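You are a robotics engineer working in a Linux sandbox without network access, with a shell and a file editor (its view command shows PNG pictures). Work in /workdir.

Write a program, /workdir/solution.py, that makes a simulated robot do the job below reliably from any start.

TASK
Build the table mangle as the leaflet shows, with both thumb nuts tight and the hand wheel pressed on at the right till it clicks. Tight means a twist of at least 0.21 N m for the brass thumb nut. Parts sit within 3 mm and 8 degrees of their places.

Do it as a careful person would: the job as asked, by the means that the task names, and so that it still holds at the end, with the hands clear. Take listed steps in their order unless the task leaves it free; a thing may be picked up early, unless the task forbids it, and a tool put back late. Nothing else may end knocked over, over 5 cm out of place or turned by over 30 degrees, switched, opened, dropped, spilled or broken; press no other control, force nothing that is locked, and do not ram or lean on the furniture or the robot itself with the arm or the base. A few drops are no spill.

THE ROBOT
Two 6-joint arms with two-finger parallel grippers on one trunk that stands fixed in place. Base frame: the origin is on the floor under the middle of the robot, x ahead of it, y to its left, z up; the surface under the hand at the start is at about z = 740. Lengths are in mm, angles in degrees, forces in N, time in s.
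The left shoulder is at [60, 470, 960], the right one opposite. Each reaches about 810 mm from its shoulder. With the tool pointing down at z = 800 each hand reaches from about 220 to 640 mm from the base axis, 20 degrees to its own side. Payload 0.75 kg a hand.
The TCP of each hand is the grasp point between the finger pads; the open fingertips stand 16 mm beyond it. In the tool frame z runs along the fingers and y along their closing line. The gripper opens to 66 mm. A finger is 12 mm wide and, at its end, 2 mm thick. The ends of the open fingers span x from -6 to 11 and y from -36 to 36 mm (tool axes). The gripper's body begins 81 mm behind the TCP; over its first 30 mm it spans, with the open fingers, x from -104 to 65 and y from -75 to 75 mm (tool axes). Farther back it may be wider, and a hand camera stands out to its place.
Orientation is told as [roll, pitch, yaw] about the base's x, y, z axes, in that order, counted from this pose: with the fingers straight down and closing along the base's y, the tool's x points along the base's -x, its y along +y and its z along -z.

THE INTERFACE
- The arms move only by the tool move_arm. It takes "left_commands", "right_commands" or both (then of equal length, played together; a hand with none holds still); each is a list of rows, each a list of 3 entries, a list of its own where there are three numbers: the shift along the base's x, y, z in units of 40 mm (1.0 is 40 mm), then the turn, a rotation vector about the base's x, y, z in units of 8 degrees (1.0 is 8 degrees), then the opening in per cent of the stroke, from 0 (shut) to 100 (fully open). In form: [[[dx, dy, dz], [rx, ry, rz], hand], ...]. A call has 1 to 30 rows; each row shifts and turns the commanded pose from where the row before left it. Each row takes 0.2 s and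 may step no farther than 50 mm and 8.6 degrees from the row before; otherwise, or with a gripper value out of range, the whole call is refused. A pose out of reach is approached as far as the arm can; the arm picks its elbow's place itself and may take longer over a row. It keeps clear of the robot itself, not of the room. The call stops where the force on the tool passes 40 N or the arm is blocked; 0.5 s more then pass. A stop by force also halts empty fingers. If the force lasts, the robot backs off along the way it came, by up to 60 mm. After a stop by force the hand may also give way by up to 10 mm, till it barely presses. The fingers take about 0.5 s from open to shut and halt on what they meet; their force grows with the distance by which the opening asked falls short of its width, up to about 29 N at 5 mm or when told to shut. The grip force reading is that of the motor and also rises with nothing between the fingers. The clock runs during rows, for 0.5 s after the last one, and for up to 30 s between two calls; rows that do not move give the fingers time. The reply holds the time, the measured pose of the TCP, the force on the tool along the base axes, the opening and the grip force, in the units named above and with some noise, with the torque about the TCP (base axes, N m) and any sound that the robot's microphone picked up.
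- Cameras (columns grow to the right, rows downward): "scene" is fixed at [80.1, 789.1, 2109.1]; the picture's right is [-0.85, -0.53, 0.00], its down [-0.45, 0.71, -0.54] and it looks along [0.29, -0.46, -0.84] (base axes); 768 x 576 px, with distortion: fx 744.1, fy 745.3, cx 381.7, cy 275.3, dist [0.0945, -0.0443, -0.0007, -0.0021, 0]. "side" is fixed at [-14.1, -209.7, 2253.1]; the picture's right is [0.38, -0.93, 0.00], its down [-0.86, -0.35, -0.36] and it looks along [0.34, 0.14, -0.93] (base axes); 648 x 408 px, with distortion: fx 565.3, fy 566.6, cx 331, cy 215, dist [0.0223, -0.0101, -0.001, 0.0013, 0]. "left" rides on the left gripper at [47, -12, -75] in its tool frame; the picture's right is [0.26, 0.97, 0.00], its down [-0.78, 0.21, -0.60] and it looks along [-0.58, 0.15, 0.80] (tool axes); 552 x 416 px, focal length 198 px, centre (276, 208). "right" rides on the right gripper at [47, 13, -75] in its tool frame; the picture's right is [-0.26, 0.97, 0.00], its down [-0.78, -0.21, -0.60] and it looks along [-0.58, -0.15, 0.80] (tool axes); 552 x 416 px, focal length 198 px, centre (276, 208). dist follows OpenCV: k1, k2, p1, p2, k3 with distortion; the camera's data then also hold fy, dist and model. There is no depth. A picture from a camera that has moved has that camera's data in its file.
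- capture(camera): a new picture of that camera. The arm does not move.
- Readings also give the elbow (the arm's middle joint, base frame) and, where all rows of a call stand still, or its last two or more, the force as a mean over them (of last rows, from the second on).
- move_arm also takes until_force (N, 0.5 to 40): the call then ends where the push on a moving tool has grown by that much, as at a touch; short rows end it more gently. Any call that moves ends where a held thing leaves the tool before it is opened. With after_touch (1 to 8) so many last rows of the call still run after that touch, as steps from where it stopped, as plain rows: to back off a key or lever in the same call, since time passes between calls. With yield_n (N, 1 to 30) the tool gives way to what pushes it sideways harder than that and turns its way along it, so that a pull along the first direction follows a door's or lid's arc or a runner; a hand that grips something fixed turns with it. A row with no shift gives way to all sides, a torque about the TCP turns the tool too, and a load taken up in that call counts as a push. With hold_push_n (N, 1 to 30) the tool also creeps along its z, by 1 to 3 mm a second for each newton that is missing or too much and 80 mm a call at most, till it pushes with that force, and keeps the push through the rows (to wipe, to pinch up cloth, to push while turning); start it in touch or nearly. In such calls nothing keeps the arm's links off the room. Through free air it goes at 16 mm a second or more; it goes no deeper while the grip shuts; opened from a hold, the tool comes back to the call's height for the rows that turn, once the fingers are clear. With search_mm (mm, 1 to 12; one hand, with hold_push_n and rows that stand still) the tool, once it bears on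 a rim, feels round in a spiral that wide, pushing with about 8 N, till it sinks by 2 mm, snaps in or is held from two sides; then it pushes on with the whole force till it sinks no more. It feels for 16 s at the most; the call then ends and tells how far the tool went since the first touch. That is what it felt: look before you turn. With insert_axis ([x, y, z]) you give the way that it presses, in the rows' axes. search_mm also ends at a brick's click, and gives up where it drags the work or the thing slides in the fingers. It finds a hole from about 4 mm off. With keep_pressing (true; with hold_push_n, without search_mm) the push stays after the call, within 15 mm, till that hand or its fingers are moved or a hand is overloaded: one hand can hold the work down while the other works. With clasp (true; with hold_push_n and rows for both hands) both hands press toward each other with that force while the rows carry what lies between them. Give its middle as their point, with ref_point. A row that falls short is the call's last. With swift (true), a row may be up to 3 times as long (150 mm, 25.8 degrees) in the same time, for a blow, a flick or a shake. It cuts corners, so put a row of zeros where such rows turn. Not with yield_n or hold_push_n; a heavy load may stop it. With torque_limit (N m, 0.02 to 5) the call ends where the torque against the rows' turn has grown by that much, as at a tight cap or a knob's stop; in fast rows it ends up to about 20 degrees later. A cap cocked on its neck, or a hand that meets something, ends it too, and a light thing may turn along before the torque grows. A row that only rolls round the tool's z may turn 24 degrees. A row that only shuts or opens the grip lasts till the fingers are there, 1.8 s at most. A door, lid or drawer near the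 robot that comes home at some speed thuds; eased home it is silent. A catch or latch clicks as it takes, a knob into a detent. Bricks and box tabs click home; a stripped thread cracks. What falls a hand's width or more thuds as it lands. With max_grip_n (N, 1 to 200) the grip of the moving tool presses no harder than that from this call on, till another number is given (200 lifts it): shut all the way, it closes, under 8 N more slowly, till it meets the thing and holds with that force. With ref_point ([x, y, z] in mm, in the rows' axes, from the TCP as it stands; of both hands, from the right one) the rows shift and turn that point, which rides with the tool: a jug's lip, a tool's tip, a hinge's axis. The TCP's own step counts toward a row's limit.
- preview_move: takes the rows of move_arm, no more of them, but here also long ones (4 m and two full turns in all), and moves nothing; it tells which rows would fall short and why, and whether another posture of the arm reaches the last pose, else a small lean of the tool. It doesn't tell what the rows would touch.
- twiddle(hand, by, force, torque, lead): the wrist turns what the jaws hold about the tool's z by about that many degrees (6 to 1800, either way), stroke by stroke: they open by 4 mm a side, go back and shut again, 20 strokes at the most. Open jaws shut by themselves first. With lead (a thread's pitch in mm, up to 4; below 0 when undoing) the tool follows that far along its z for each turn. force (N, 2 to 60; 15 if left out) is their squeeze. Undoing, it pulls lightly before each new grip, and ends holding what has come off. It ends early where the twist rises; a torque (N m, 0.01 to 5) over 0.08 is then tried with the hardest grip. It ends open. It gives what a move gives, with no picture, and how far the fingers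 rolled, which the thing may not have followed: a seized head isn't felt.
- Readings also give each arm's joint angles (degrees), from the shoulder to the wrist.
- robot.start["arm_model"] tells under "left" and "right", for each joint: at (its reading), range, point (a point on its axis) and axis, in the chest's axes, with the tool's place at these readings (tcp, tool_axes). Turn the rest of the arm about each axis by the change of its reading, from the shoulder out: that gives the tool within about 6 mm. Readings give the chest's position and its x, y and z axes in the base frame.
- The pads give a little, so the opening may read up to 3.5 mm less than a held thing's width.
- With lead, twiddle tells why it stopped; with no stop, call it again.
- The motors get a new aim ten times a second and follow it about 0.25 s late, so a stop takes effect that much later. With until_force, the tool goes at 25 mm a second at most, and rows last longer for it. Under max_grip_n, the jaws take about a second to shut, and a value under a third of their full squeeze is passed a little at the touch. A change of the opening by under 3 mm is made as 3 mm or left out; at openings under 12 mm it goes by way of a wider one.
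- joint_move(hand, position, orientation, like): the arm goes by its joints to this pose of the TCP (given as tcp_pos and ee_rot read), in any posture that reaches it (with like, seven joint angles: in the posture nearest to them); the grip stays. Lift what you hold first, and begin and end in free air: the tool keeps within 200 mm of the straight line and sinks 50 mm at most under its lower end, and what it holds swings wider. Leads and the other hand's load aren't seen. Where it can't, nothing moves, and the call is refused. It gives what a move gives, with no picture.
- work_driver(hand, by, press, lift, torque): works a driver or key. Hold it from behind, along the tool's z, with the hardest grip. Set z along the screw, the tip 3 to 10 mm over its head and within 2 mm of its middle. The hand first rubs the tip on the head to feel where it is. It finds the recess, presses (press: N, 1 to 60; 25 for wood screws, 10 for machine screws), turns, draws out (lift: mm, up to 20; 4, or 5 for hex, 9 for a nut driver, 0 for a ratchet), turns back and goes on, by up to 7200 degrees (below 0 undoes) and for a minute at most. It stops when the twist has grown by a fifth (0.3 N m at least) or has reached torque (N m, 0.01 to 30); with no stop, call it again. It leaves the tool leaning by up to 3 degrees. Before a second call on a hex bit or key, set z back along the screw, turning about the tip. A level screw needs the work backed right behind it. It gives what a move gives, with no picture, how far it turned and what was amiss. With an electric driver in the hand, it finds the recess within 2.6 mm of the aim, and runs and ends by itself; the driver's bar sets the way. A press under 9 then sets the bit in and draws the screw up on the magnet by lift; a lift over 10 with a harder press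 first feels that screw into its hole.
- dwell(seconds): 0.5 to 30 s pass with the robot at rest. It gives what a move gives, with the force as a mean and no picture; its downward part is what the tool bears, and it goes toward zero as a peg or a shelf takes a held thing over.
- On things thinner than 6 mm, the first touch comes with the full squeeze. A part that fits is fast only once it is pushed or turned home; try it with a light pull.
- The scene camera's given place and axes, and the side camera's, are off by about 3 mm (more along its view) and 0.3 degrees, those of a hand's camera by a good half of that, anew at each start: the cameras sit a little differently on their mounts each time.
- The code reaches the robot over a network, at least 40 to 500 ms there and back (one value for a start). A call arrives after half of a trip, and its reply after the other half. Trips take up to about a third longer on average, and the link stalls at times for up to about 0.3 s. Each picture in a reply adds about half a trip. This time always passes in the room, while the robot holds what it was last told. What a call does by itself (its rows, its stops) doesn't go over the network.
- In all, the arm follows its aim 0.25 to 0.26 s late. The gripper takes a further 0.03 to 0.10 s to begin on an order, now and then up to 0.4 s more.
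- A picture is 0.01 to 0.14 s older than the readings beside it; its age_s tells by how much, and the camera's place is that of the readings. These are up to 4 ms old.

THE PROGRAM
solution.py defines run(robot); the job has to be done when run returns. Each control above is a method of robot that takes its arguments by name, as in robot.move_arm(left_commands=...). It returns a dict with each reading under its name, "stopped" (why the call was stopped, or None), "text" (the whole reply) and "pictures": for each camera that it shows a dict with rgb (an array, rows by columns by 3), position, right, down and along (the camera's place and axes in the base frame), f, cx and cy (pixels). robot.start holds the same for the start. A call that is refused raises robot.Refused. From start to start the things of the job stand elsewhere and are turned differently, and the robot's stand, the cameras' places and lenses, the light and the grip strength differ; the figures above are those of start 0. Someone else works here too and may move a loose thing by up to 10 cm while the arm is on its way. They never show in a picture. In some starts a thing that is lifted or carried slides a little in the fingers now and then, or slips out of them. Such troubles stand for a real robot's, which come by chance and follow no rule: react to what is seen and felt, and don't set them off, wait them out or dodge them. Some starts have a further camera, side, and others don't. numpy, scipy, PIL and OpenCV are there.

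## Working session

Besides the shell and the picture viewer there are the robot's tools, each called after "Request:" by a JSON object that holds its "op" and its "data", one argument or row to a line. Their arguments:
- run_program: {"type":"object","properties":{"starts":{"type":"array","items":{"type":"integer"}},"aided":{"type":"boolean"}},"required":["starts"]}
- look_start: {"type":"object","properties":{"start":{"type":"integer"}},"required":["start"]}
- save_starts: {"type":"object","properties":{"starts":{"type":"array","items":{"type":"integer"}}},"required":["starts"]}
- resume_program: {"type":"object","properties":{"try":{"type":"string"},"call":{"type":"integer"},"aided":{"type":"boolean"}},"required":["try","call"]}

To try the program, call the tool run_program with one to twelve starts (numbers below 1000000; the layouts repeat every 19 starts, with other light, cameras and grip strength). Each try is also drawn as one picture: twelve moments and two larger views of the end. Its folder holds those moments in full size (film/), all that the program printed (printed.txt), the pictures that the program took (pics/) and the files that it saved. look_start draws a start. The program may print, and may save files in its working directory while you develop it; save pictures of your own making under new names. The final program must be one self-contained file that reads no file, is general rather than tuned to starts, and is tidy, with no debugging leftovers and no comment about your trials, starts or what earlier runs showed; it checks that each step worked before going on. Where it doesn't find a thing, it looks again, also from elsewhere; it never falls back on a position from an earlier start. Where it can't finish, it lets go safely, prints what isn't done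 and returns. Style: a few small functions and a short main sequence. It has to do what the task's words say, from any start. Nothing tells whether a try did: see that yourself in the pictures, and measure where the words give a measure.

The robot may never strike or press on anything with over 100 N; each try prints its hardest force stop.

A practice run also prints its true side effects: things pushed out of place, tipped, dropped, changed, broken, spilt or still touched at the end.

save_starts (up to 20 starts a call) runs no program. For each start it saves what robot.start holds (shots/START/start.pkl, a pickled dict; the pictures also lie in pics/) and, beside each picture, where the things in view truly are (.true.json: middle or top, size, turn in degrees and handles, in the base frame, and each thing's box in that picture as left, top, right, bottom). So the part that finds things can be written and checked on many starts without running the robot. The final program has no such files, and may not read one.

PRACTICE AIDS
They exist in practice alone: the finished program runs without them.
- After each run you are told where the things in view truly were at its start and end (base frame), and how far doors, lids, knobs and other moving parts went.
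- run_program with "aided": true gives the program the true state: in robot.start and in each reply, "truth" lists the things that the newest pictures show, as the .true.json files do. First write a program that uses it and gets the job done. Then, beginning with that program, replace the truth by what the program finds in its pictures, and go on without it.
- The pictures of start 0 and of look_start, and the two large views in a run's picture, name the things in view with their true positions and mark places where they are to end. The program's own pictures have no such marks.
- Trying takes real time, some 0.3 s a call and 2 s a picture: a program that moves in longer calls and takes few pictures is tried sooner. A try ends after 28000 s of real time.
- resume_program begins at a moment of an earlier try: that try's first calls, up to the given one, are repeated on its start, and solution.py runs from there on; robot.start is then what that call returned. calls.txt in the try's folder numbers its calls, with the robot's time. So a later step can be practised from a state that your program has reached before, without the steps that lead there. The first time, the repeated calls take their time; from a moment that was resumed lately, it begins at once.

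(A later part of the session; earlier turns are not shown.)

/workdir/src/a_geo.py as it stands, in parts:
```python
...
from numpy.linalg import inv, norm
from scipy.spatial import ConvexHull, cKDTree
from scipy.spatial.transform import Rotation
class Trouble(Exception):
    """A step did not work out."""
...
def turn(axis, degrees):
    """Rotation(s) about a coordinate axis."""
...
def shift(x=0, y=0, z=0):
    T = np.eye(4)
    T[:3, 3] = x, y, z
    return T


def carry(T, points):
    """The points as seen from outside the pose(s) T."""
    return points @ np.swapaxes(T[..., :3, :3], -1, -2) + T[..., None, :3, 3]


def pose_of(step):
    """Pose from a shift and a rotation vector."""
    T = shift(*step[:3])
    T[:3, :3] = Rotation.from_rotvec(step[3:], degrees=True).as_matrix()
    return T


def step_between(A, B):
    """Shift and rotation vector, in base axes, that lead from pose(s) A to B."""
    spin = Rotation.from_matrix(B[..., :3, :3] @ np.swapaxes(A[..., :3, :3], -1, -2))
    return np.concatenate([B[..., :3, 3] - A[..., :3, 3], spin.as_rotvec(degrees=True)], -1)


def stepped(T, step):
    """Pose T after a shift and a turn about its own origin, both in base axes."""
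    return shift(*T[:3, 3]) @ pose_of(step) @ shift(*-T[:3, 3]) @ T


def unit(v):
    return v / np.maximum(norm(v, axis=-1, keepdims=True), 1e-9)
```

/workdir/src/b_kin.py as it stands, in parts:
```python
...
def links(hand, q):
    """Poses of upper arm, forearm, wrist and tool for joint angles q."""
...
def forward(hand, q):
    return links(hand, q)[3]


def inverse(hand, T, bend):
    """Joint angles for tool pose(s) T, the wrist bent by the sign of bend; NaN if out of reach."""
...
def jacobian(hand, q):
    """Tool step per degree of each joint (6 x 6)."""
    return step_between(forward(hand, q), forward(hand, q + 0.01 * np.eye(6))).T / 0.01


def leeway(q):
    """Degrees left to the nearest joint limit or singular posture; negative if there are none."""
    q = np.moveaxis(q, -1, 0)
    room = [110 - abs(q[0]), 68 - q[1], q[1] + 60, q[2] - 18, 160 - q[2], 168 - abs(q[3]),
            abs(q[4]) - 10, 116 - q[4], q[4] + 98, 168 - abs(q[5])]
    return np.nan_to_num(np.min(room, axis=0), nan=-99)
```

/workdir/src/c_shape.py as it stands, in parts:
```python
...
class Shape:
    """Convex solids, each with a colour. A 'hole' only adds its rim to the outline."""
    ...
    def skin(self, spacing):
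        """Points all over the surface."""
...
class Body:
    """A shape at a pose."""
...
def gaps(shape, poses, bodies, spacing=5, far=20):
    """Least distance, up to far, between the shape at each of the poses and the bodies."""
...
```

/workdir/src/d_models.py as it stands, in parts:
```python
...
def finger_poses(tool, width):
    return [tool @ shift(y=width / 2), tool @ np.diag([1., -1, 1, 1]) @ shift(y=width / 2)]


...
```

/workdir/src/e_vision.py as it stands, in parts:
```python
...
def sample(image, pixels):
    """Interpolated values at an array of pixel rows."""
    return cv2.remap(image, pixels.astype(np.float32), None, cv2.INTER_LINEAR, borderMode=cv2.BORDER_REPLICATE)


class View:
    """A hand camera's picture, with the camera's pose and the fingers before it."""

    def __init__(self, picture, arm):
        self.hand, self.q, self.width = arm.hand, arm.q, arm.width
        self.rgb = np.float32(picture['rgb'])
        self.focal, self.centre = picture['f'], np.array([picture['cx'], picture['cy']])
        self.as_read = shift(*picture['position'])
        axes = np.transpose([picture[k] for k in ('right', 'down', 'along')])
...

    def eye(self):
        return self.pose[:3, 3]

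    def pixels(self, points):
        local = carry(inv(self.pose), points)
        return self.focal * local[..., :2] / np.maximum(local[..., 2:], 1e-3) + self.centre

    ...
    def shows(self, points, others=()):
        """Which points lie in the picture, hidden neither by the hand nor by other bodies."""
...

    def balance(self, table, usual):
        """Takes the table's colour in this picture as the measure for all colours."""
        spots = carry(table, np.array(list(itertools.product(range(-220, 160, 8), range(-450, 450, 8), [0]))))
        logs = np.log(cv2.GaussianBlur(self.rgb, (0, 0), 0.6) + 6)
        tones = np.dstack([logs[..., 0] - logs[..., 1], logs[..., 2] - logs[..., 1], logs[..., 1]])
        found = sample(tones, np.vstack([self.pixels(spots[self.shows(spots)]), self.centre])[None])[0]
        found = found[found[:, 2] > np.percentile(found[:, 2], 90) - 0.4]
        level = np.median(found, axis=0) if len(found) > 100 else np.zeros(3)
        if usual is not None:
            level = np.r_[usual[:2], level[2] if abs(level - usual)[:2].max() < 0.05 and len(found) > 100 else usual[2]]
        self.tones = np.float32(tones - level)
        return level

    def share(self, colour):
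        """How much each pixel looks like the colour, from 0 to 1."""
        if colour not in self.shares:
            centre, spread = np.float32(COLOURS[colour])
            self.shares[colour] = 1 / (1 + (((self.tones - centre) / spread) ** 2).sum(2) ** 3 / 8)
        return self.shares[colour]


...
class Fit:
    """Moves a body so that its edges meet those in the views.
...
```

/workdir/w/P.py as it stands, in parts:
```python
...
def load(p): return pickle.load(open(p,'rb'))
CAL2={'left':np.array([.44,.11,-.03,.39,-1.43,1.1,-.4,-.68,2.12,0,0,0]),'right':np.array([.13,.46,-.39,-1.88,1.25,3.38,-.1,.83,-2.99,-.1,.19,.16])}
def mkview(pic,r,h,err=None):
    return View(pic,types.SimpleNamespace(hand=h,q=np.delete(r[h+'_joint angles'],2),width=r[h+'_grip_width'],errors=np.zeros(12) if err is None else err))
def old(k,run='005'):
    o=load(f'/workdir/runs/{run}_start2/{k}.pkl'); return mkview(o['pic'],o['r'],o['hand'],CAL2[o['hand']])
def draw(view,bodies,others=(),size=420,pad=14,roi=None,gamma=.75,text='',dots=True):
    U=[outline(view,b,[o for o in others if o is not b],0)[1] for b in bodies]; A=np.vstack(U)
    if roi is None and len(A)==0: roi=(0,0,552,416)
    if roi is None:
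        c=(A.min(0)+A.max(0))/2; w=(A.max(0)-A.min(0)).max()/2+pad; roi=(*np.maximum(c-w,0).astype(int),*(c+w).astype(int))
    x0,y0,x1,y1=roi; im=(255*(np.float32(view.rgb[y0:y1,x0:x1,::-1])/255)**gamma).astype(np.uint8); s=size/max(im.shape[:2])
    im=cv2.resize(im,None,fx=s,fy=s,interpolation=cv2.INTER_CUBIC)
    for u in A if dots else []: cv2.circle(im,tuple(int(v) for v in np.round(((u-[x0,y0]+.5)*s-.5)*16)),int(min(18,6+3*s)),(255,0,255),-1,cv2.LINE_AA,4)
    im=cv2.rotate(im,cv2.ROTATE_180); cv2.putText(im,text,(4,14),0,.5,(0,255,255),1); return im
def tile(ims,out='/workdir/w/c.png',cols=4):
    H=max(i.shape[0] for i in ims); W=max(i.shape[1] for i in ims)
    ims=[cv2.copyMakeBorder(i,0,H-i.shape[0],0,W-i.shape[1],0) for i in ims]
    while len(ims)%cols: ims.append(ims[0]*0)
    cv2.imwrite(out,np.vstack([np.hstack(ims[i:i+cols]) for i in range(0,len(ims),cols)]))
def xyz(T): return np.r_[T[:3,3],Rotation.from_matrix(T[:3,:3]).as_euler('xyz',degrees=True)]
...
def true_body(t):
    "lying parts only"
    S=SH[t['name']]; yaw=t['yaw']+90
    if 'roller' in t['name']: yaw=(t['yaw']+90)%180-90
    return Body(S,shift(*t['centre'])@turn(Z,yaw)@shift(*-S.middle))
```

View /workdir/w/c.png

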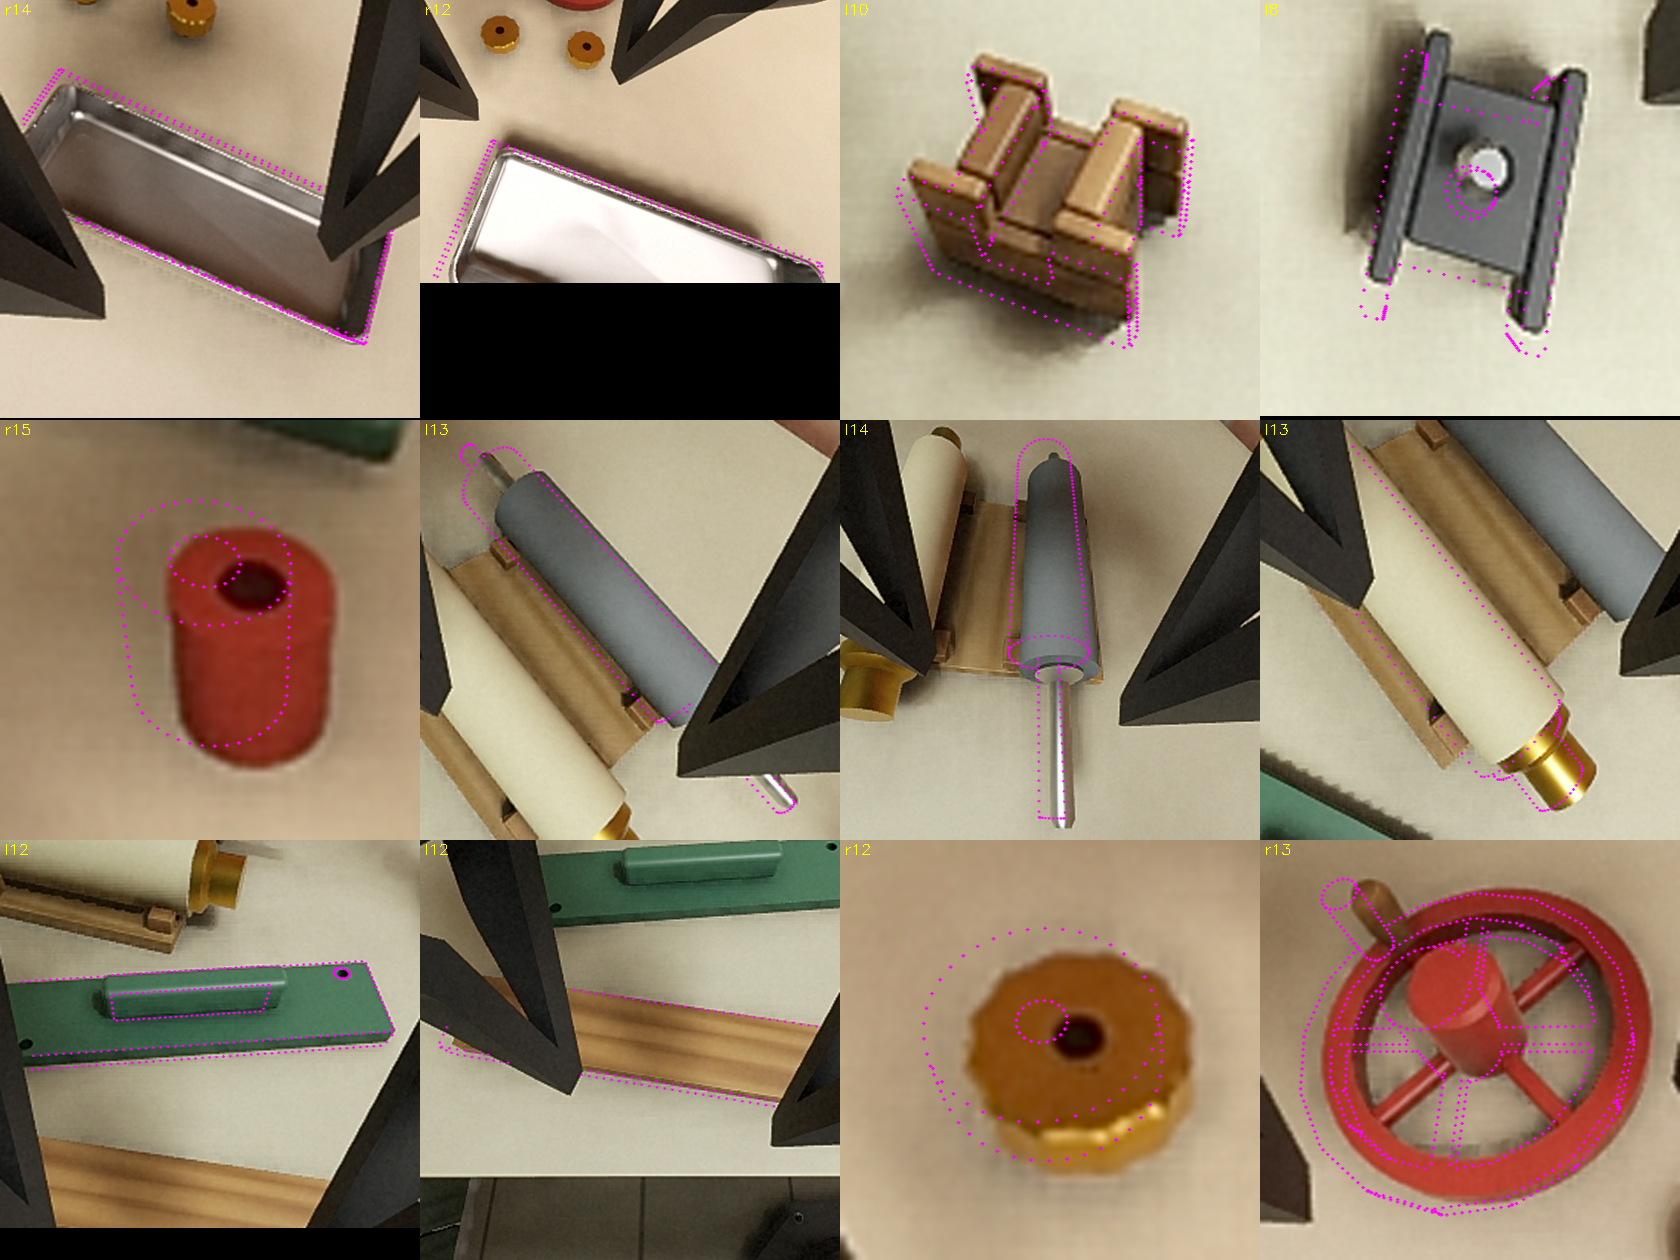

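```bash
cd /workdir; python - <<'EOF'
s=open('src/e_vision.py').read()
a=s.index('class View:'); b=s.index('    def eye(self):')
s=s[:a]+'''class Camera:
    """A hand camera at a pose of the tool, with the fingers before it."""

    def __init__(self, arm, tool):
        self.focal, self.centre, self.in_tool, self.width = arm.focal, arm.centre, arm.camera_in_tool(), arm.width
        self.pose = tool @ self.in_tool

    def tool(self):
        return self.pose @ inv(self.in_tool)

'''+s[b:]
s=s.replace('''    def balance(self, table, usual):''','''
def camera_pose(picture):
    T = shift(*picture['position'])
    T[:3, :3] = Rotation.from_matrix(np.transpose([picture[k] for k in ('right', 'down', 'along')])).as_matrix()
    return T


class View(Camera):
    """A picture of a hand camera."""

    def __init__(self, arm, picture):
        super().__init__(arm, arm.tool())
        self.hand, self.q, self.rgb = arm.hand, arm.q, np.float32(picture['rgb'])
        self.as_read = inv(forward(self.hand, self.q)) @ camera_pose(picture)
        self.pose = self.pose_with(arm.errors)
        self.tones, self.shares = None, {}

    def pose_with(self, errors):
        """The camera's pose, given the arm's errors: six joint offsets, then the camera mount's."""
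        return forward(self.hand, self.q + errors[:6]) @ self.as_read @ pose_of(errors[6:])

    def balance(self, table, usual):''')
open('src/e_vision.py','w').write(s)
EOF
cat > src/f_arm.py <<'EOF'
# ---------------------------------------------------------------- moving one arm

STROKE = 66.0
DEAD_BAND = np.array([0.13, 0.87, 0.42, 0.15, 0.12, 0.15])
AIM_SCATTER = np.array([0.6, 0.6, 0.6, 0.08, 0.08, 0.08])
ROUGH, FINE = np.array([4, 4, 6, 2, 2, 2]), np.array([0.8, 0.8, 2, 1, 1, 1])


class Arm:
    """One arm. Poses are true ones; joint angles are as the arm reads them.

    A joint only moves once its aim is a dead band ahead of it, so the arm keeps track of how
    far each joint is wound up and leads its aims by that much."""

    def __init__(self, robot, hand):
        self.robot, self.hand = robot, hand
        self.errors, self.opening, self.load = np.zeros(12), 100, None
        self.band, self.wound, self.wound_doubt = DEAD_BAND.copy(), np.zeros(6), np.ones(6)
        self.read(robot.start)
        picture = robot.start['pictures'][hand]
        self.focal, self.centre = picture['f'], np.array([picture['cx'], picture['cy']])
        self.mount = inv(forward(hand, self.q)) @ camera_pose(picture)
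        self.table_tone = None

    def read(self, reply):
        q = np.delete(reply[self.hand + '_joint angles'], 2)
        J, miss = jacobian(self.hand, q)[:3], reply[self.hand + '_tcp_pos'] - forward(self.hand, q)[:3, 3]
        self.q = q + J.T @ np.linalg.solve(J @ J.T + 12 * np.eye(3), miss)
        self.width, self.reply = reply[self.hand + '_grip_width'], reply

    def tool(self, q=None):
        return forward(self.hand, (self.q if q is None else q) + self.errors[:6])

    def joints(self, tool, bend=None):
        return inverse(self.hand, tool, self.q[4] if bend is None else bend) - self.errors[:6]

    def camera_in_tool(self):
        return self.mount @ pose_of(self.errors[6:])

    def pieces(self, q, width):
        """Shapes of the arm, with their poses at joint angles q and the spacing to test them at."""
        upper, fore, _, tool = links(self.hand, q + self.errors[:6])
        return [(UPPER_LINK, upper, 25), (FORE_LINK, fore, 12), *hand_pieces(self.hand, tool, width)]

    def bodies(self):
        return [Body(shape, pose) for shape, pose, _ in self.pieces(self.q, self.width)]

    def send(self, steps, **options):
        """Plays tool steps as rows; raises Trouble if the arm is stopped."""
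        rows = []
        for step in steps:
            count = int(max(norm(step[:3]) / 48, norm(step[3:]) / 8.3)) + 1
            rows += [[(step[:3] / 40 / count).tolist(), (step[3:] / 8 / count).tolist(), self.opening]] * count
        for i in range(0, len(rows), 30):
            self.read(self.robot.move_arm(**{self.hand + '_commands': rows[i:i + 30]}, **options))
            if self.reply['stopped']:
                self.wound_doubt += 1
                raise Trouble(f'the {self.hand} arm was stopped: {self.reply["stopped"]}')

    def drive(self, path, learn=True, **options):
        """Goes through the joint angles of the path, one row each."""
        scatter = np.minimum(np.linalg.pinv(jacobian(self.hand, path[-1])) ** 2 @ AIM_SCATTER ** 2, 0.5)
        aims, start, wound = [self.q + self.wound], self.q, np.clip(self.wound, -self.band, self.band)
        for before, q in zip([start, *path], path):
            asked = abs(q - before) > 0.3 * np.sqrt(scatter) / len(path)
            wound = np.where(asked, np.sign(q - before) * self.band, wound * 0.5 ** (1 / len(path)))
            aims.append(q + wound)
        poses = forward(self.hand, np.array(aims))
        self.wound_doubt += (0.02 * abs(path[-1] - start).max()) ** 2 + (0.1 * (wound - self.wound)) ** 2
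        self.send(step_between(poses[:-1], poses[1:]), **options)
        self.wound = aims[-1] - self.q
        if learn:
            moved = self.q - start if len(path) == 1 else np.where(asked, wound, 0) / self.band
            stuck = np.where(asked, path[-1] - self.q + 0.5 * np.sign(wound) * np.sqrt(scatter + self.wound_doubt), 0)
            gain = self.wound_doubt / (self.wound_doubt + scatter)
            slid = abs(moved) > 0.04
            self.wound -= gain * np.where(slid, self.wound - np.sign(moved) * self.band,
                                          stuck if len(path) == 1 else self.wound - wound)
            self.wound_doubt *= np.where(slid, 1 - gain, 1)

    def sweep(self, corners, pace=1.0):
        """Goes along straight lines in joint space, starting and ending gently."""
        path = []
        for a, b in zip([self.q, *corners], corners):
            tools = self.tool(np.linspace(a, b, 9))
            steps = step_between(tools[:-1], tools[1:])
            rows = max(norm(steps[:, :3], axis=1).max() / 5.2, norm(steps[:, 3:], axis=1).max() / 0.95,
                       abs(b - a).max() / 9)
            t = np.linspace(0, 1, int(rows * 1.15 / pace) + 3)[1:]
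            path += list(a + np.outer(0.7 * t + 0.3 * t * t * (3 - 2 * t), b - a))
        self.drive(path)

    def line(self, start, goal, spacing):
        """Joint angles along the straight line between two tool poses."""
        step = step_between(start, goal)
        count = int(max(norm(step[:3]), 2 * norm(step[3:])) / spacing) + 1
        return self.joints(np.array([stepped(start, step * (k + 1) / count) for k in range(count)]))

    def glide(self, goal, spacing=8, **options):
        """Goes straight to the tool pose, by about spacing mm a row."""
        path = self.line(self.tool(), goal, spacing)
        if np.isnan(path).any() or abs(np.diff([self.q, *path], axis=0)).max() > 45:
            raise Trouble(f'the {self.hand} arm cannot go straight there')
        self.drive(list(path), **options)

    def settle(self, goal, within=FINE, tries=7, point=np.eye(4), **options):
        """Corrects until the pose point, which rides with the tool, is where the goal puts it.

        Returns the step that is left."""
        for k in range(tries + 1):
            here = self.tool() @ point
            miss = step_between(here, goal @ point)
            if norm(miss / within) < 1 or k == tries:
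                return miss
            J = step_between(here, self.tool(self.q + 0.01 * np.eye(6)) @ point).T / 0.01 / within[:, None]
            damping = np.diag([1, 3, 1, 1, 1, 1]) * 0.06 / within[3] ** 2
            self.drive([self.q + np.linalg.solve(J.T @ J + damping, J.T @ (miss / within))], **options)

    def set_fingers(self, width, **options):
        self.opening = float(np.clip(100 * width / STROKE, 0, 100))
        self.send([np.zeros(6)] * 2, **options)

    def feel_friction(self):
        """Measures the dead bands by rocking all joints in free air."""
        start, ends, swing = self.q, [], np.array([1.5, 3.5, 3, 2, 2, 2])
        for a, b in itertools.pairwise([0, -1, 0, -1, 0, -1, 0]):
            poses = forward(self.hand, start + swing * np.linspace(a, b, 4)[:, None])
            self.send(step_between(poses[:-1], poses[1:]))
            ends.append(self.q)
        self.band = np.clip((swing - abs(np.diff(ends, axis=0)).mean(0)) / 2, DEAD_BAND / 2, DEAD_BAND * 4)
        self.wound = self.band.copy()


def hand_pieces(hand, tool, width):
    return [(PALM[hand], tool, 9), *[(FINGER, pose, 4) for pose in finger_poses(tool, width)]]
EOF
cat > src/g_cell.py <<'EOF'
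# ---------------------------------------------------------------- the work cell

PARKED = np.array([0, -10, 75, 0, 100, 0.0])
ERROR_DOUBT = np.array([1, 1, 1, 2.5, 2.5, 2.5, 1.5, 1.5, 1.5, 0.15, 0.15, 0.15])
SIGHT_DOUBT = np.array([0.5, 0.5, 0.5, 0.15, 0.15, 0.15])


class Cell:
    """Both arms and what is known of the things around them."""

    def __init__(self, robot):
        self.robot, self.random = robot, np.random.default_rng(0)
        self.arms = {hand: Arm(robot, hand) for hand in SIDE}
        self.frame, self.table, self.leaflet, self.rest = Body(FRAME), Body(TABLE), Body(LEAFLET), Body(REST)
        self.parts, self.sightings, self.unseen = [], [], []

    def other(self, arm):
        return self.arms['left' if arm.hand == 'right' else 'right']

    def things(self, *without):
        """The bodies on the table whose place is known."""
        for arm in self.arms.values():
            if arm.load:
                arm.load.pose = arm.tool() @ arm.load.in_tool
        bodies = [self.frame, self.leaflet, self.rest, *self.parts]
        return [body for body in bodies if body.pose is not None and body not in without]

    def screens(self, arm, *without):
        """The bodies that may hide something from the arm's camera."""
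        return self.things(*without) + self.other(arm).bodies()

    def room(self, arm, q, width=None, far=25):
        """Least distance of the arm and its load from all else, for each row of joint angles."""
        pieces = arm.pieces(q, arm.width if width is None else width)
        fixed = self.things(arm.load) + [self.table, PLATFORM] + self.unseen
        others = self.other(arm).bodies()
        least = [gaps(shape, poses, fixed, spacing, far) for shape, poses, spacing in pieces]
        least += [gaps(shape, poses, others, 25, far + 15) - 15 for shape, poses, _ in pieces]
        if arm.load:
            carried = arm.tool(q) @ arm.load.in_tool
            least.append(gaps(arm.load.shape, carried, fixed + others, 5, far))
            least.append(gaps(arm.load.shape, inv(pieces[1][1]) @ carried, [Body(FORE_LINK, np.eye(4))], 12, far))
        return np.min(least, axis=0)

    def leg(self, arm, a, b, margin, end_margins):
        """Corners of a free way from joint angles a to b, or None. The wrist flips on its own."""
        corners = [b]
        if a[4] * b[4] < 0:
            flat, tilt = a + (b - a) * a[4] / (a[4] - b[4]), np.eye(6)[4] * 10 * np.sign(a[4])
            corners = [flat + tilt, flat - tilt, b]
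        reach = [800, 800, 500, 250, 250, 120]
        q = np.vstack([np.linspace(u, v, int(norm(np.radians(v - u) * reach) / 14) + 2)
                       for u, v in zip([a, *corners], corners)])
        rise = 3.0 * np.arange(len(q))
        need = np.minimum(margin, np.minimum(end_margins[0] + rise, end_margins[1] + rise[::-1]))
        free = all((self.room(arm, q[k::4], far=margin + 1) > need[k::4]).all() for k in range(min(4, len(q))))
        return corners if free else None

    def travel(self, arm, goal, margin=18):
        """Takes the arm to the joint angles on a way that is free."""
        ends = np.minimum(self.room(arm, np.array([arm.q, goal])) - 1.5, margin)
        way, outs, ins = self.leg(arm, arm.q, goal, margin, ends), [], []
        for k in range(60):
            if way:
                return arm.sweep(way, 0.7 if arm.load else 1.0)
            a, b = (self.raised(q, k) for q in (arm.q, goal))
            first, last = self.leg(arm, arm.q, a, margin, (ends[0], margin)), self.leg(arm, b, goal, margin, (margin, ends[1]))
            outs += [first] if first else []
            ins += [(b, last)] if last else []
            if outs and ins and (first or last):
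                middle = self.leg(arm, outs[-1][-1], ins[-1][0], margin, (margin, margin))
                way = middle and outs[-1] + middle + ins[-1][1]
        raise Trouble(f'no free way for the {arm.hand} arm')

    def raised(self, q, k):
        """Joint angles above and behind q; farther off and more random as k grows."""
        lift = 6 + 3 * min(k, 8)
        q = q + [0, -lift, 0.3 * lift, 0, 0, 0] + self.random.normal(size=6) * min(max(k - 2, 0), 15)
        q[4] = np.clip(q[4], -95, 115) if abs(q[4]) > 12 else np.copysign(12, q[4])
        return np.clip(q, [-100, -55, 20, -165, -95, -165], [100, 68, 150, 165, 115, 165])

    def park(self, arm):
        if abs(arm.q - PARKED).max() > 8:
            self.travel(arm, PARKED)

    def viewpoints(self, arm, target, distances, count=1500, steepest=85, flattest=25):
        """Joint angles at which the camera looks at the target point from about those distances."""
        u = self.random.uniform
        aim = turn(Z, u(0, 360, count)) @ turn(Y, 90 + u(flattest, steepest, count))
        aim[:, :3, 3] = target - aim[:, :3, 2] * u(*distances, (count, 1))
        cameras = aim @ turn(Z, u(0, 360, count)) @ turn(X, u(-25, -5, count))
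        q = arm.joints(cameras @ inv(arm.camera_in_tool()), 1)
        return q[leeway(q) > 4]

    def go_look(self, arm, points, distances, cost=None, margin=25, without=(), **limits):
        """Moves the camera to where it sees most of the points, and takes a picture."""
        q = self.viewpoints(arm, points.mean(0), distances, **limits)
        costs = cost(q) if cost else norm((q - arm.q) * [1.5, 1.5, 1, 0.7, 0.7, 0.5], axis=1) / 400
        order = np.argsort(costs)[:120]
        order = order[self.room(arm, q[order], far=margin + 1) > margin][:25]
        if not len(order):
            raise Trouble(f'no place for the {arm.hand} camera to look from')
        screens = self.screens(arm, *without)
        best = min(order, key=lambda i: costs[i] - Camera(arm, arm.tool(q[i])).shows(points, screens).mean())
        self.travel(arm, q[best], min(margin, 30))
        return self.look(arm)

    def look(self, arm, picture=None):
        view = View(arm, picture or self.robot.capture(camera=arm.hand)['pictures'][arm.hand])
        tone = view.balance(shift(590, 0, 740) if self.table.pose is None else self.table.pose, arm.table_tone)
        arm.table_tone = tone
        return view

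    def register(self, view, doubt=2 * SIGHT_DOUBT, reaches=(3, 2, 2)):
        """Corrects the view's pose by the frame's edges in it."""
        screens = self.screens(self.arms[view.hand], self.frame)
        fit = Fit(self.frame, [view], screens, doubt, reaches, pivot=view.pose)
        view.pose = self.frame.pose @ inv(fit.pose) @ view.pose
        return fit

    def calibrate(self):
        """Finds the arms' errors and the frame's pose that best explain all sightings of the frame."""
        def misses(x):
            frame = shift(*x[:3]) @ turn(Z, x[3])
            errors = dict(zip(self.arms, x[4:].reshape(2, 12)))
            out = [root @ step_between(np.eye(4), seen @ inv(frame) @ view.pose_with(errors[view.hand]))
                   for view, seen, root in self.sightings]
            return np.concatenate([*out, [(x[2] - 740) / 3], x[4:] / np.tile(ERROR_DOUBT, 2)])

        pose = self.frame.pose
        x = np.r_[pose[:3, 3], step_between(np.eye(4), pose)[5], np.ravel([a.errors for a in self.arms.values()])]
        x = least_squares(misses, x, loss='soft_l1', f_scale=2, max_nfev=6, x_scale='jac').x
        self.frame.pose = shift(*x[:3]) @ turn(Z, x[3])
        self.table.pose = self.frame.pose
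        for arm, errors in zip(self.arms.values(), x[4:].reshape(2, 12)):
            arm.errors = errors

    def sight_frame(self, view, rough):
        """Adds a picture of the frame to the calibration, if the frame's edges fit it well."""
        reaches = (24, 24, 16, 12, 8, 6, 4, 3, 2, 2) if rough else (10, 6, 4, 3, 2, 2)
        fit = self.register(view, np.array([15, 15, 15, 4, 4, 4]) / (1 if rough else 3), reaches)
        if fit.score > 0.55 and fit.met > 80:
            root = np.linalg.cholesky(inv(inv(fit.weight) + np.diag(SIGHT_DOUBT ** 2))).T
            self.sightings.append((view, inv(view.pose) @ self.frame.pose, root))
            self.calibrate()
        return fit

    def spot_frame(self, views):
        """First guess of the frame's pose: where its shape covers the most green."""
        places = np.array(list(itertools.product(range(450, 760, 10), range(-150, 300, 10), [740])))
        points = FRAME.skin(25)
        ring = carry(shift(-10), box(-90, 90, -155, 155, 0, 0))
        ring = np.vstack([np.linspace(ring[a], ring[b], 12) for a, b in ((0, 2), (2, 6), (6, 4), (4, 0))])
        green = sum(sign * sample(view.share('green'), view.pixels(places[:, None] + cloud)).mean(1)
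                    for view in views for sign, cloud in ((1, points), (-1, ring)))
        self.frame.pose = self.table.pose = shift(*places[green.argmax()])
        return green.max() / len(views)

    def survey_frame(self, arm, count):
        """Looks at the frame in postures that differ as much as they can."""
        views, been = [], [arm.q]
        for k in range(count):
            def sameness(q):
                spread = norm((q[:, None] - np.array(been)) * [2, 1.5, 1, 0.8, 1, 0.5], axis=2)
                return -np.minimum(spread.min(1), 110) / 150 + spread[:, -1] / 800
            known = sum(view.hand == arm.hand for view, _, _ in self.sightings)
            points = carry(self.frame.pose, FRAME.skin(25))
            views.append(self.go_look(arm, points, (230, 330) if known < 2 else (180, 300), sameness,
                                      margin=60 if known < 2 else 35, without=[self.frame]))
            self.sight_frame(views[-1], known < 3)
            been.append(arm.q)
        return views
EOF
sed -i 's/^from scipy.spatial import ConvexHull, cKDTree/from scipy.optimize import least_squares\nfrom scipy.spatial import ConvexHull/' src/a_geo.py
python - <<'EOF'
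s=open('/workdir/w/P.py').read()
a=s.index('def mkview'); b=s.index('def old(')
s=s[:a]+'''def mkview(pic,r,h,err=None):
    arm=Arm(types.SimpleNamespace(start={**r,'pictures':{h:pic}}),h)
    if err is not None: arm.errors=err
    return View(arm,pic)
'''+s[b:]
open('/workdir/w/P.py','w').write(s)
EOF
cat > /tmp/t2.py <<'EOF'
exec(open('/workdir/w/P.py').read())
FR=load('w/frames.pkl'); ims=[]
for s in range(19):
    c=Cell(types.SimpleNamespace(start=load(f'shots/{s}/start.pkl'))); t=time.time()
    V=[c.look(a,c.robot.start['pictures'][h]) for h,a in c.arms.items()]
    g=c.spot_frame(V); p=c.frame.pose[:2,3].copy(); o=[]
    for v in V:
        f=c.sight_frame(v,True); o.append((round(f.score,2),f.met))
        if s<6: v.pose=v.pose_with(c.arms[v.hand].errors); ims.append(draw(v,[c.frame],roi=(0,0,552,416),size=450,text=str(s)))
    print(s,FR[s],p,round(g,2),o,xyz(c.frame.pose),round(time.time()-t,1))
tile(ims)
EOF
python /tmp/t2.py
```

```text
0 [592.13 109.12   0.25] [610.  90.] 0.27 [(np.float64(0.71), np.int64(759)), (np.float64(0.0), np.int64(0))] [598.81  91.19 739.45   0.     0.     2.25] 0.5
1 [594.99 154.02   0.3 ] [590. 130.] 0.19 [(np.float64(0.66), np.int64(386)), (np.float64(0.08), np.int64(2))] [590.11 130.2  740.78   0.     0.    -4.33] 0.4
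2 [594.13 101.52  -0.13] [580. 100.] 0.28 [(np.float64(0.7), np.int64(756)), (np.float64(0.52), np.int64(33))] [591.16  95.74 741.38   0.     0.    -0.73] 0.4
3 [588.45  99.58   0.26] [600.  90.] 0.31 [(np.float64(0.66), np.int64(671)), (np.float64(0.73), np.int64(410))] [597.44  95.83 740.63   0.     0.     2.12] 0.4
4 [593.18 101.52  -0.03] [610. 110.] 0.39 [(np.float64(0.68), np.int64(676)), (np.float64(0.66), np.int64(247))] [594.8  106.17 740.48   0.     0.     1.21] 0.4
5 [639.43  99.52   0.04] [590.  80.] 0.23 [(np.float64(0.43), np.int64(244)), (np.float64(0.69), np.int64(31))] [590.  80. 740.   0.   0.   0.] 0.3
6 [590.6   99.89   0.02] [600. 110.] 0.27 [(np.float64(0.68), np.int64(504)), (np.float64(0.44), np.int64(163))] [610.16 104.12 741.98   0.     0.    -6.05] 0.3
7 [591.98  98.74  -0.14] [520. 240.] 0.24 [(np.float64(0.27), np.int64(160)), (np.float64(0.28), np.int64(43))] [520. 240. 740.   0.   0.   0.] 0.3
8 [589.69  99.79   0.02] [590. 100.] 0.23 [(np.float64(0.62), np.int64(395)), (np.float64(0.45), np.int64(89))] [589.08 105.86 739.64   0.     0.     1.48] 0.3
9 [590.2  102.92   0.15] [610. 110.] 0.4 [(np.float64(0.54), np.int64(565)), (np.float64(0.66), np.int64(353))] [603.33  99.33 739.91   0.     0.    -0.65] 0.4
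10 [591.   103.82   0.12] [590. 100.] 0.28 [(np.float64(0.54), np.int64(557)), (np.float64(0.71), np.int64(406))] [593.04  70.03 740.3    0.     0.    -0.4 ] 0.4
11 [593.49 100.02   0.09] [560.  90.] 0.26 [(np.float64(0.65), np.int64(700)), (np.float64(0.68), np.int64(71))] [581.6   90.79 738.8    0.     0.     1.11] 0.3
12 [588.33  97.05   0.06] [570. 120.] 0.31 [(np.float64(0.68), np.int64(726)), (np.float64(0.43), np.int64(217))] [586.11 119.92 739.99   0.     0.    -3.88] 0.3
13 [588.65 101.44  -0.17] [580. 100.] 0.28 [(np.float64(0.67), np.int64(710)), (np.float64(0.69), np.int64(29))] [588.52  99.76 741.83   0.     0.    -0.25] 0.3
14 [592.06 103.02   0.08] [570. 120.] 0.27 [(np.float64(0.6), np.int64(627)), (np.float64(0.0), np.int64(0))] [593.41 118.12 740.1    0.     0.    -0.2 ] 0.3
15 [640.8  105.64   0.1 ] [660.  70.] 0.28 [(np.float64(0.56), np.int64(471)), (np.float64(0.68), np.int64(366))] [656.63  70.1  742.12   0.     0.    -6.43] 0.3
16 [594.42 100.21  -0.07] [560. 100.] 0.26 [(np.float64(0.68), np.int64(727)), (np.float64(0.32), np.int64(12))] [593.34  98.44 739.57   0.     0.    -0.43] 0.3
17 [591.67 103.23   0.09] [620. 110.] 0.32 [(np.float64(0.72), np.int64(757)), (np.float64(0.69), np.int64(330))] [618.95 108.47 741.62   0.     0.    -2.91] 0.3
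18 [592.34 100.91   0.1 ] [560. 110.] 0.28 [(np.float64(0.64), np.int64(679)), (np.float64(0.68), np.int64(96))] [586.41 109.01 737.81   0.     0.    -0.06] 0.3
```

View /workdir/w/c.png

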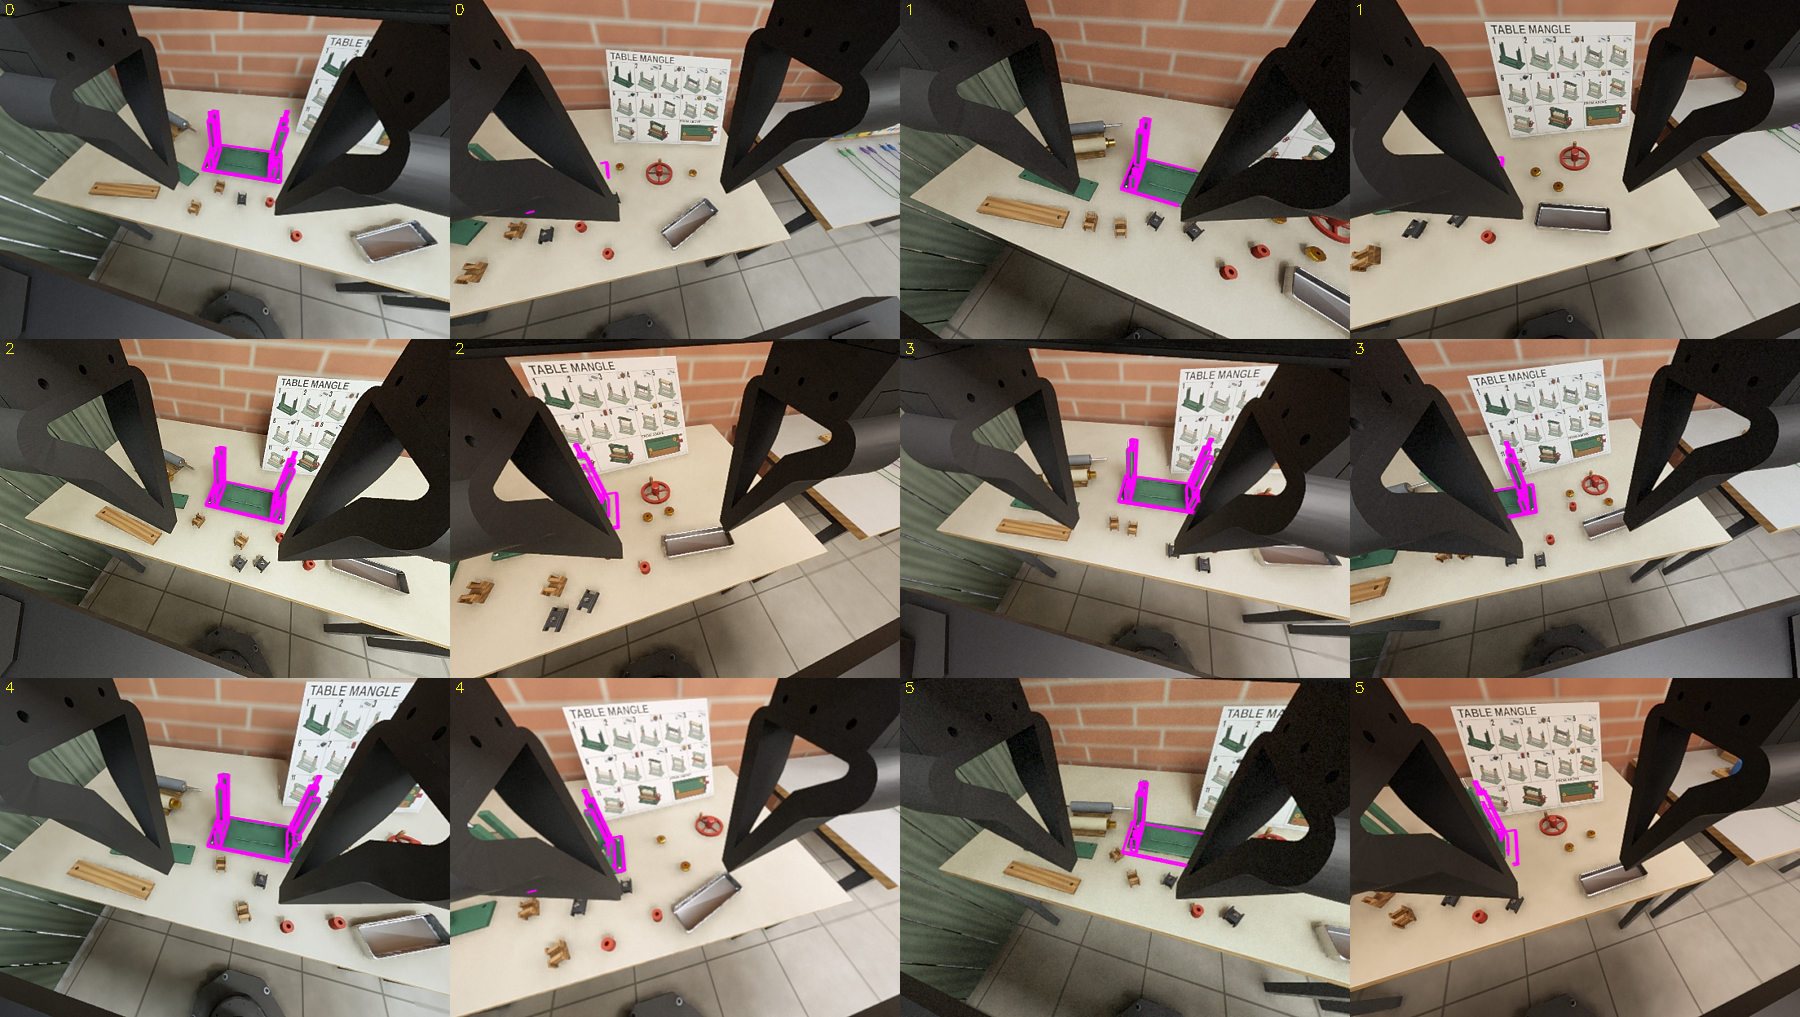

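```bash
cd /workdir; df -h . | tail -1; ls runs/007_start2/pics | head -5; cat > w/build.py <<'EOF'
import glob,sys
mode=sys.argv[1] if len(sys.argv)>1 else 'dev'
text='\n\n'.join(open(f).read().rstrip('\n')+'\n' for f in sorted(glob.glob('/workdir/src/[a-z]_*.py')))
if mode!='final':
    text+='\n\n'+open('/workdir/w/hooks.py').read()
    if mode!='dev': text+='\n\n'+open(mode).read()
open('/workdir/solution.py','w').write(text); compile(text,'solution.py','exec'); print(len(text.splitlines()),'lines')
EOF
cat > w/hooks.py <<'EOF'
# ---- DEV HOOKS
import pickle,time,traceback,sys,os
np.set_printoptions(precision=1,suppress=True,linewidth=200)
_src=open('/workdir/w/P.py').read(); exec(_src[_src.index('def draw('):])
class Rec:
    def __init__(s,robot):
        s._r=robot; s.start=robot.start; s.Refused=robot.Refused; s.log=[('start',{},s.pack(robot.start))]; s.n=0; s.t=0; s.truth=robot.start.get('truth')
    def pack(s,r):
        r=dict(r)
        if r.get('pictures'): r['pictures']={k:{**p,'rgb':cv2.imencode('.png',p['rgb'],[cv2.IMWRITE_PNG_COMPRESSION,1])[1]} for k,p in r['pictures'].items() if k in SIDE}
        return r
    def __getattr__(s,name):
        def call(**kw):
            r=getattr(s._r,name)(**kw); s.n+=1; s.t=r.get('t',s.t); s.log.append((name,kw,s.pack(r)))
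            if r.get('truth'): s.truth=r['truth']
            return r
        return call
def recorded(body):
    def run(robot):
        R=robot if getattr(robot,'replay',0) else Rec(robot); globals()['ROBOT']=R; t=time.process_time()
        try: body(R)
        except Exception: traceback.print_exc(file=sys.stdout)
        print('cpu',round(time.process_time()-t),'calls',R.n)
        if R is not robot: pickle.dump(R.log,open('log.pkl','wb')); print('\n'*3000)
    return run
def say(*a): print(f'[{ROBOT.n} {ROBOT.t:.0f}s]',*a,flush=True)
EOF
cat >> src/g_cell.py <<'EOF'

    def overview(self, arm, y):
        """A picture of the table around y, from high above its near edge."""
        points = np.array(list(itertools.product(range(380, 760, 60), range(y - 150, y + 151, 50), [760])))

        def slant(q):
            eye = (arm.tool(q) @ arm.camera_in_tool())[:, :3, 3]
            return norm(eye[:, :2] - [420, y], axis=1) / 600 + norm(q - arm.q, axis=1) / 1200
        return self.go_look(arm, points, (370, 450), slant, flattest=50)

    def find_frame(self):
        """Finds the frame and learns from it how far the arms' readings are off."""
        self.table.pose = shift(590, 0, 740)
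        self.unseen = [Body(Shape(any=[box(330, 900, -600, 700, 700, 950), box(720, 999, -600, 700, 700, 1050)]), np.eye(4))]
        left, right = self.arms.values()
        for arm in (left, right):
            arm.feel_friction()
        self.park(right)
        views = []
        for y in (100, 0, 200, 300):
            views.append(self.overview(left, y))
            self.spot_frame(views)
            self.sight_frame(views[-1], True)
            if self.sightings:
                break
        else:
            raise Trouble('the frame was not found')
        self.unseen = [Body(Shape(any=[box(-260, 300, -600, 600, 0, 50), box(170, 400, -600, 50, 0, 290)]), self.frame.pose)]
        views += self.survey_frame(left, 8)
        self.park(left)
        views += self.survey_frame(right, 8)
        return views
EOF
cat > w/tour.py <<'EOF'
def tour(robot):
    c=Cell(robot); out=[]; tr=robot.start['truth']
    sf=Cell.sight_frame
    def sight(self,view,rough):
        f=sf(self,view,rough); say('sight',view.hand,view.q,f.step,round(f.score,2),f.met,xyz(self.frame.pose),self.arms[view.hand].errors); return f
    Cell.sight_frame=sight
    lk=Cell.look
    def look(self,arm,picture=None):
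        v=lk(self,arm,picture); out.append([tag[0],robot.n]); return v
    Cell.look=look; tag=['frame']
    c.find_frame(); say([a.band*10 for a in c.arms.values()])
    tag[0]='over'
    for h,ys in (('right',(-50,-250)),('left',(150,400))):
        for y in ys: c.overview(c.arms[h],y)
        c.park(c.arms[h])
    c.parts=[true_body(t) for t in tr]; c.unseen=[Body(Shape(any=[box(170,400,-600,50,0,290)]),c.frame.pose)]
    for h in ('left','right'):
        arm=c.arms[h]
        for t,b in sorted(zip(tr,c.parts),key=lambda a:-a[0]['centre'][1]):
            if (b.middle()[1]>30)!=(h=='left'): continue
            tag[0]=t['name']; big=b.shape.radius>70; been=[]
            for k in range(NV):
                def cost(q):
                    e=unit((arm.tool(q)@arm.camera_in_tool())[:,:3,3]-b.middle())
                    return norm(q-arm.q,axis=1)/900+sum(.6*np.maximum(e@x-.5,0) for x in been)
                try: v=c.go_look(arm,carry(b.pose,b.shape.skin(10)),(150,220) if big else (105,135),cost,margin=20,without=[b],count=4000,flattest=20); been.append(unit(v.eye()-b.middle()))
                except Trouble as e: say(t['name'],e)
        c.park(arm)
    pickle.dump(dict(tags=out,truth=tr,errors={h:a.errors for h,a in c.arms.items()},frame=c.frame.pose),open('tour.pkl','wb'))
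NV=2
run=recorded(tour)
EOF
cat > w/fake.py <<'EOF'
"kinematic stand-in to catch crashes before a run"
exec(open('/workdir/w/P.py').read())
class Replay:
    replay=1; Refused=type('Refused',(Exception,),{})
    def __init__(s,path):
        s.log=load(path); s.n=0; s.t=0; s.start=s.unpack(s.log[0][2]); s.truth=s.start.get('truth')
    def unpack(s,r):
        r=dict(r)
        if r.get('pictures'): r['pictures']={k:{**p,'rgb':cv2.imdecode(p['rgb'],1)} for k,p in r['pictures'].items()}
        return r
    def __getattr__(s,name):
        def call(**kw):
            s.n+=1
            if s.n>=len(s.log): raise SystemExit('log ended')
            nm,k,r=s.log[s.n]
            if nm!=name or set(k)!=set(kw): raise SystemExit(f'diverged at {s.n}: {nm} {list(k)} / {name} {list(kw)}')
            s.t=r.get('t',s.t); return s.unpack(r)
        return call
    def view(s,n,err=None):
        pics=s.unpack(s.log[n][2])['pictures']; h=list(pics)[0]; k=n
        while 'left_tcp_pos' not in s.log[k][2]: k-=1
        return mkview(pics[h],s.log[k][2],h,None if err is None else err[h])
EOF
python w/build.py w/tour.py
```

```text
/dev/vda        252G  2.1G   80G   3% /
000_left.json
000_left.png
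000_right.json
000_right.png
000_scene.json
873 lines
```

Request:
{"op": "run_program", "data": {
  "starts": [2],
  "aided": true
}}

```text
start 2: the program ran to its end; ended at 21 s after 15 calls; force stops 0; side effects: none; picture: runs/012_start2/film.png
truly, at the start (base frame, mm): drip pan middle [432.0, -233.0, 752.0], turned -96.0 degrees; wooden bearing middle [454.0, 224.0, 753.0], turned -104.0 degrees; pressure block middle [362.0, 75.0, 754.0], turned -111.0 degrees; rubber buffer middle [465.0, -19.0, 752.0], turned -100.0 degrees; wooden bearing middle [424.0, 84.0, 753.0], turned -110.0 degrees; pressure block middle [376.0, 20.0, 754.0], turned -120.0 degrees; rubber buffer middle [407.0, -96.0, 752.0], turned -81.0 degrees; grey roller middle [688.0, 433.0, 768.0], turned 163.0 degrees; cream roller middle [612.0, 472.0, 768.0], turned -17.0 degrees; top bar middle [505.0, 404.0, 753.0], turned -85.0 degrees; feed board middle [386.0, 424.0, 746.0], turned -99.0 degrees; brass thumb nut middle [539.0, -129.0, 748.0], turned -105.0 degrees; brass thumb nut middle [543.0, -191.0, 748.0], turned -85.0 degrees; hand wheel middle [631.0, -172.0, 757.0], turned -84.0 degrees
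truly, at the end (base frame, mm): drip pan middle [432.0, -233.0, 752.0], turned -96.0 degrees; wooden bearing middle [454.0, 224.0, 753.0], turned -104.0 degrees; pressure block middle [362.0, 75.0, 754.0], turned -111.0 degrees; rubber buffer middle [465.0, -19.0, 752.0], turned -100.0 degrees; wooden bearing middle [424.0, 84.0, 753.0], turned -110.0 degrees; pressure block middle [376.0, 20.0, 754.0], turned -120.0 degrees; rubber buffer middle [407.0, -96.0, 752.0], turned -81.0 degrees; grey roller middle [688.0, 433.0, 768.0], turned 163.0 degrees; cream roller middle [612.0, 472.0, 768.0], turned -17.0 degrees; top bar middle [505.0, 404.0, 753.0], turned -85.0 degrees; feed board middle [386.0, 424.0, 746.0], turned -99.0 degrees; brass thumb nut middle [539.0, -129.0, 748.0], turned -105.0 degrees; brass thumb nut middle [543.0, -191.0, 748.0], turned -85.0 degrees; hand wheel middle [631.0, -172.0, 757.0], turned -84.0 degrees
Traceback (most recent call last):
  File "solution.py", line 835, in run
    try: body(R)
         ~~~~^^^
  File "solution.py", line 853, in tour
    c.find_frame(); say([a.band*10 for a in c.arms.values()])
    ~~~~~~~~~~~~^^
  File "solution.py", line 803, in find_frame
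    self.sight_frame(views[-1], True)
    ~~~~~~~~~~~~~~~~^^^^^^^^^^^^^^^^^
  File "solution.py", line 847, in sight
    f=sf(self,view,rough); say('sight',view.hand,view.q,f.step,round(f.score,2),f.met,xyz(self.frame.pose),self.arms[view.hand].errors); return f
                           ~~~^^^^^^^^^^^^^^^^^^^^^^^^^^^^^^^^^^^^^^^^^^^^^^^^^^^^^^^^^^^^^^^^^^^^^^^^^^^^^^^^^^^^^^^^^^^^^^^^^^^^^^^^^
  File "solution.py", line 840, in say
    def say(*a): print(f'[{ROBOT.n} {ROBOT.t:.0f}s]',*a,flush=True)
                                    ^^^^^^^^^^^^^
TypeError: unsupported format string passed to function.__format__
cpu 0 calls <function Robot.__getattr__.<locals>.call at 0x7f315ac46200>
```

```bash
cd /workdir; grep -v '^$' runs/012_start2/printed.txt | cut -c1-250
```

```text
Traceback (most recent call last):
  File "solution.py", line 835, in run
    try: body(R)
         ~~~~^^^
  File "solution.py", line 853, in tour
    c.find_frame(); say([a.band*10 for a in c.arms.values()])
    ~~~~~~~~~~~~^^
  File "solution.py", line 803, in find_frame
    self.sight_frame(views[-1], True)
    ~~~~~~~~~~~~~~~~^^^^^^^^^^^^^^^^^
  File "solution.py", line 847, in sight
    f=sf(self,view,rough); say('sight',view.hand,view.q,f.step,round(f.score,2),f.met,xyz(self.frame.pose),self.arms[view.hand].errors); return f
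                           ~~~^^^^^^^^^^^^^^^^^^^^^^^^^^^^^^^^^^^^^^^^^^^^^^^^^^^^^^^^^^^^^^^^^^^^^^^^^^^^^^^^^^^^^^^^^^^^^^^^^^^^^^^^^
  File "solution.py", line 840, in say
    def say(*a): print(f'[{ROBOT.n} {ROBOT.t:.0f}s]',*a,flush=True)
                                    ^^^^^^^^^^^^^
TypeError: unsupported format string passed to function.__format__
cpu 0 calls <function Robot.__getattr__.<locals>.call at 0x7f315ac46200>
```

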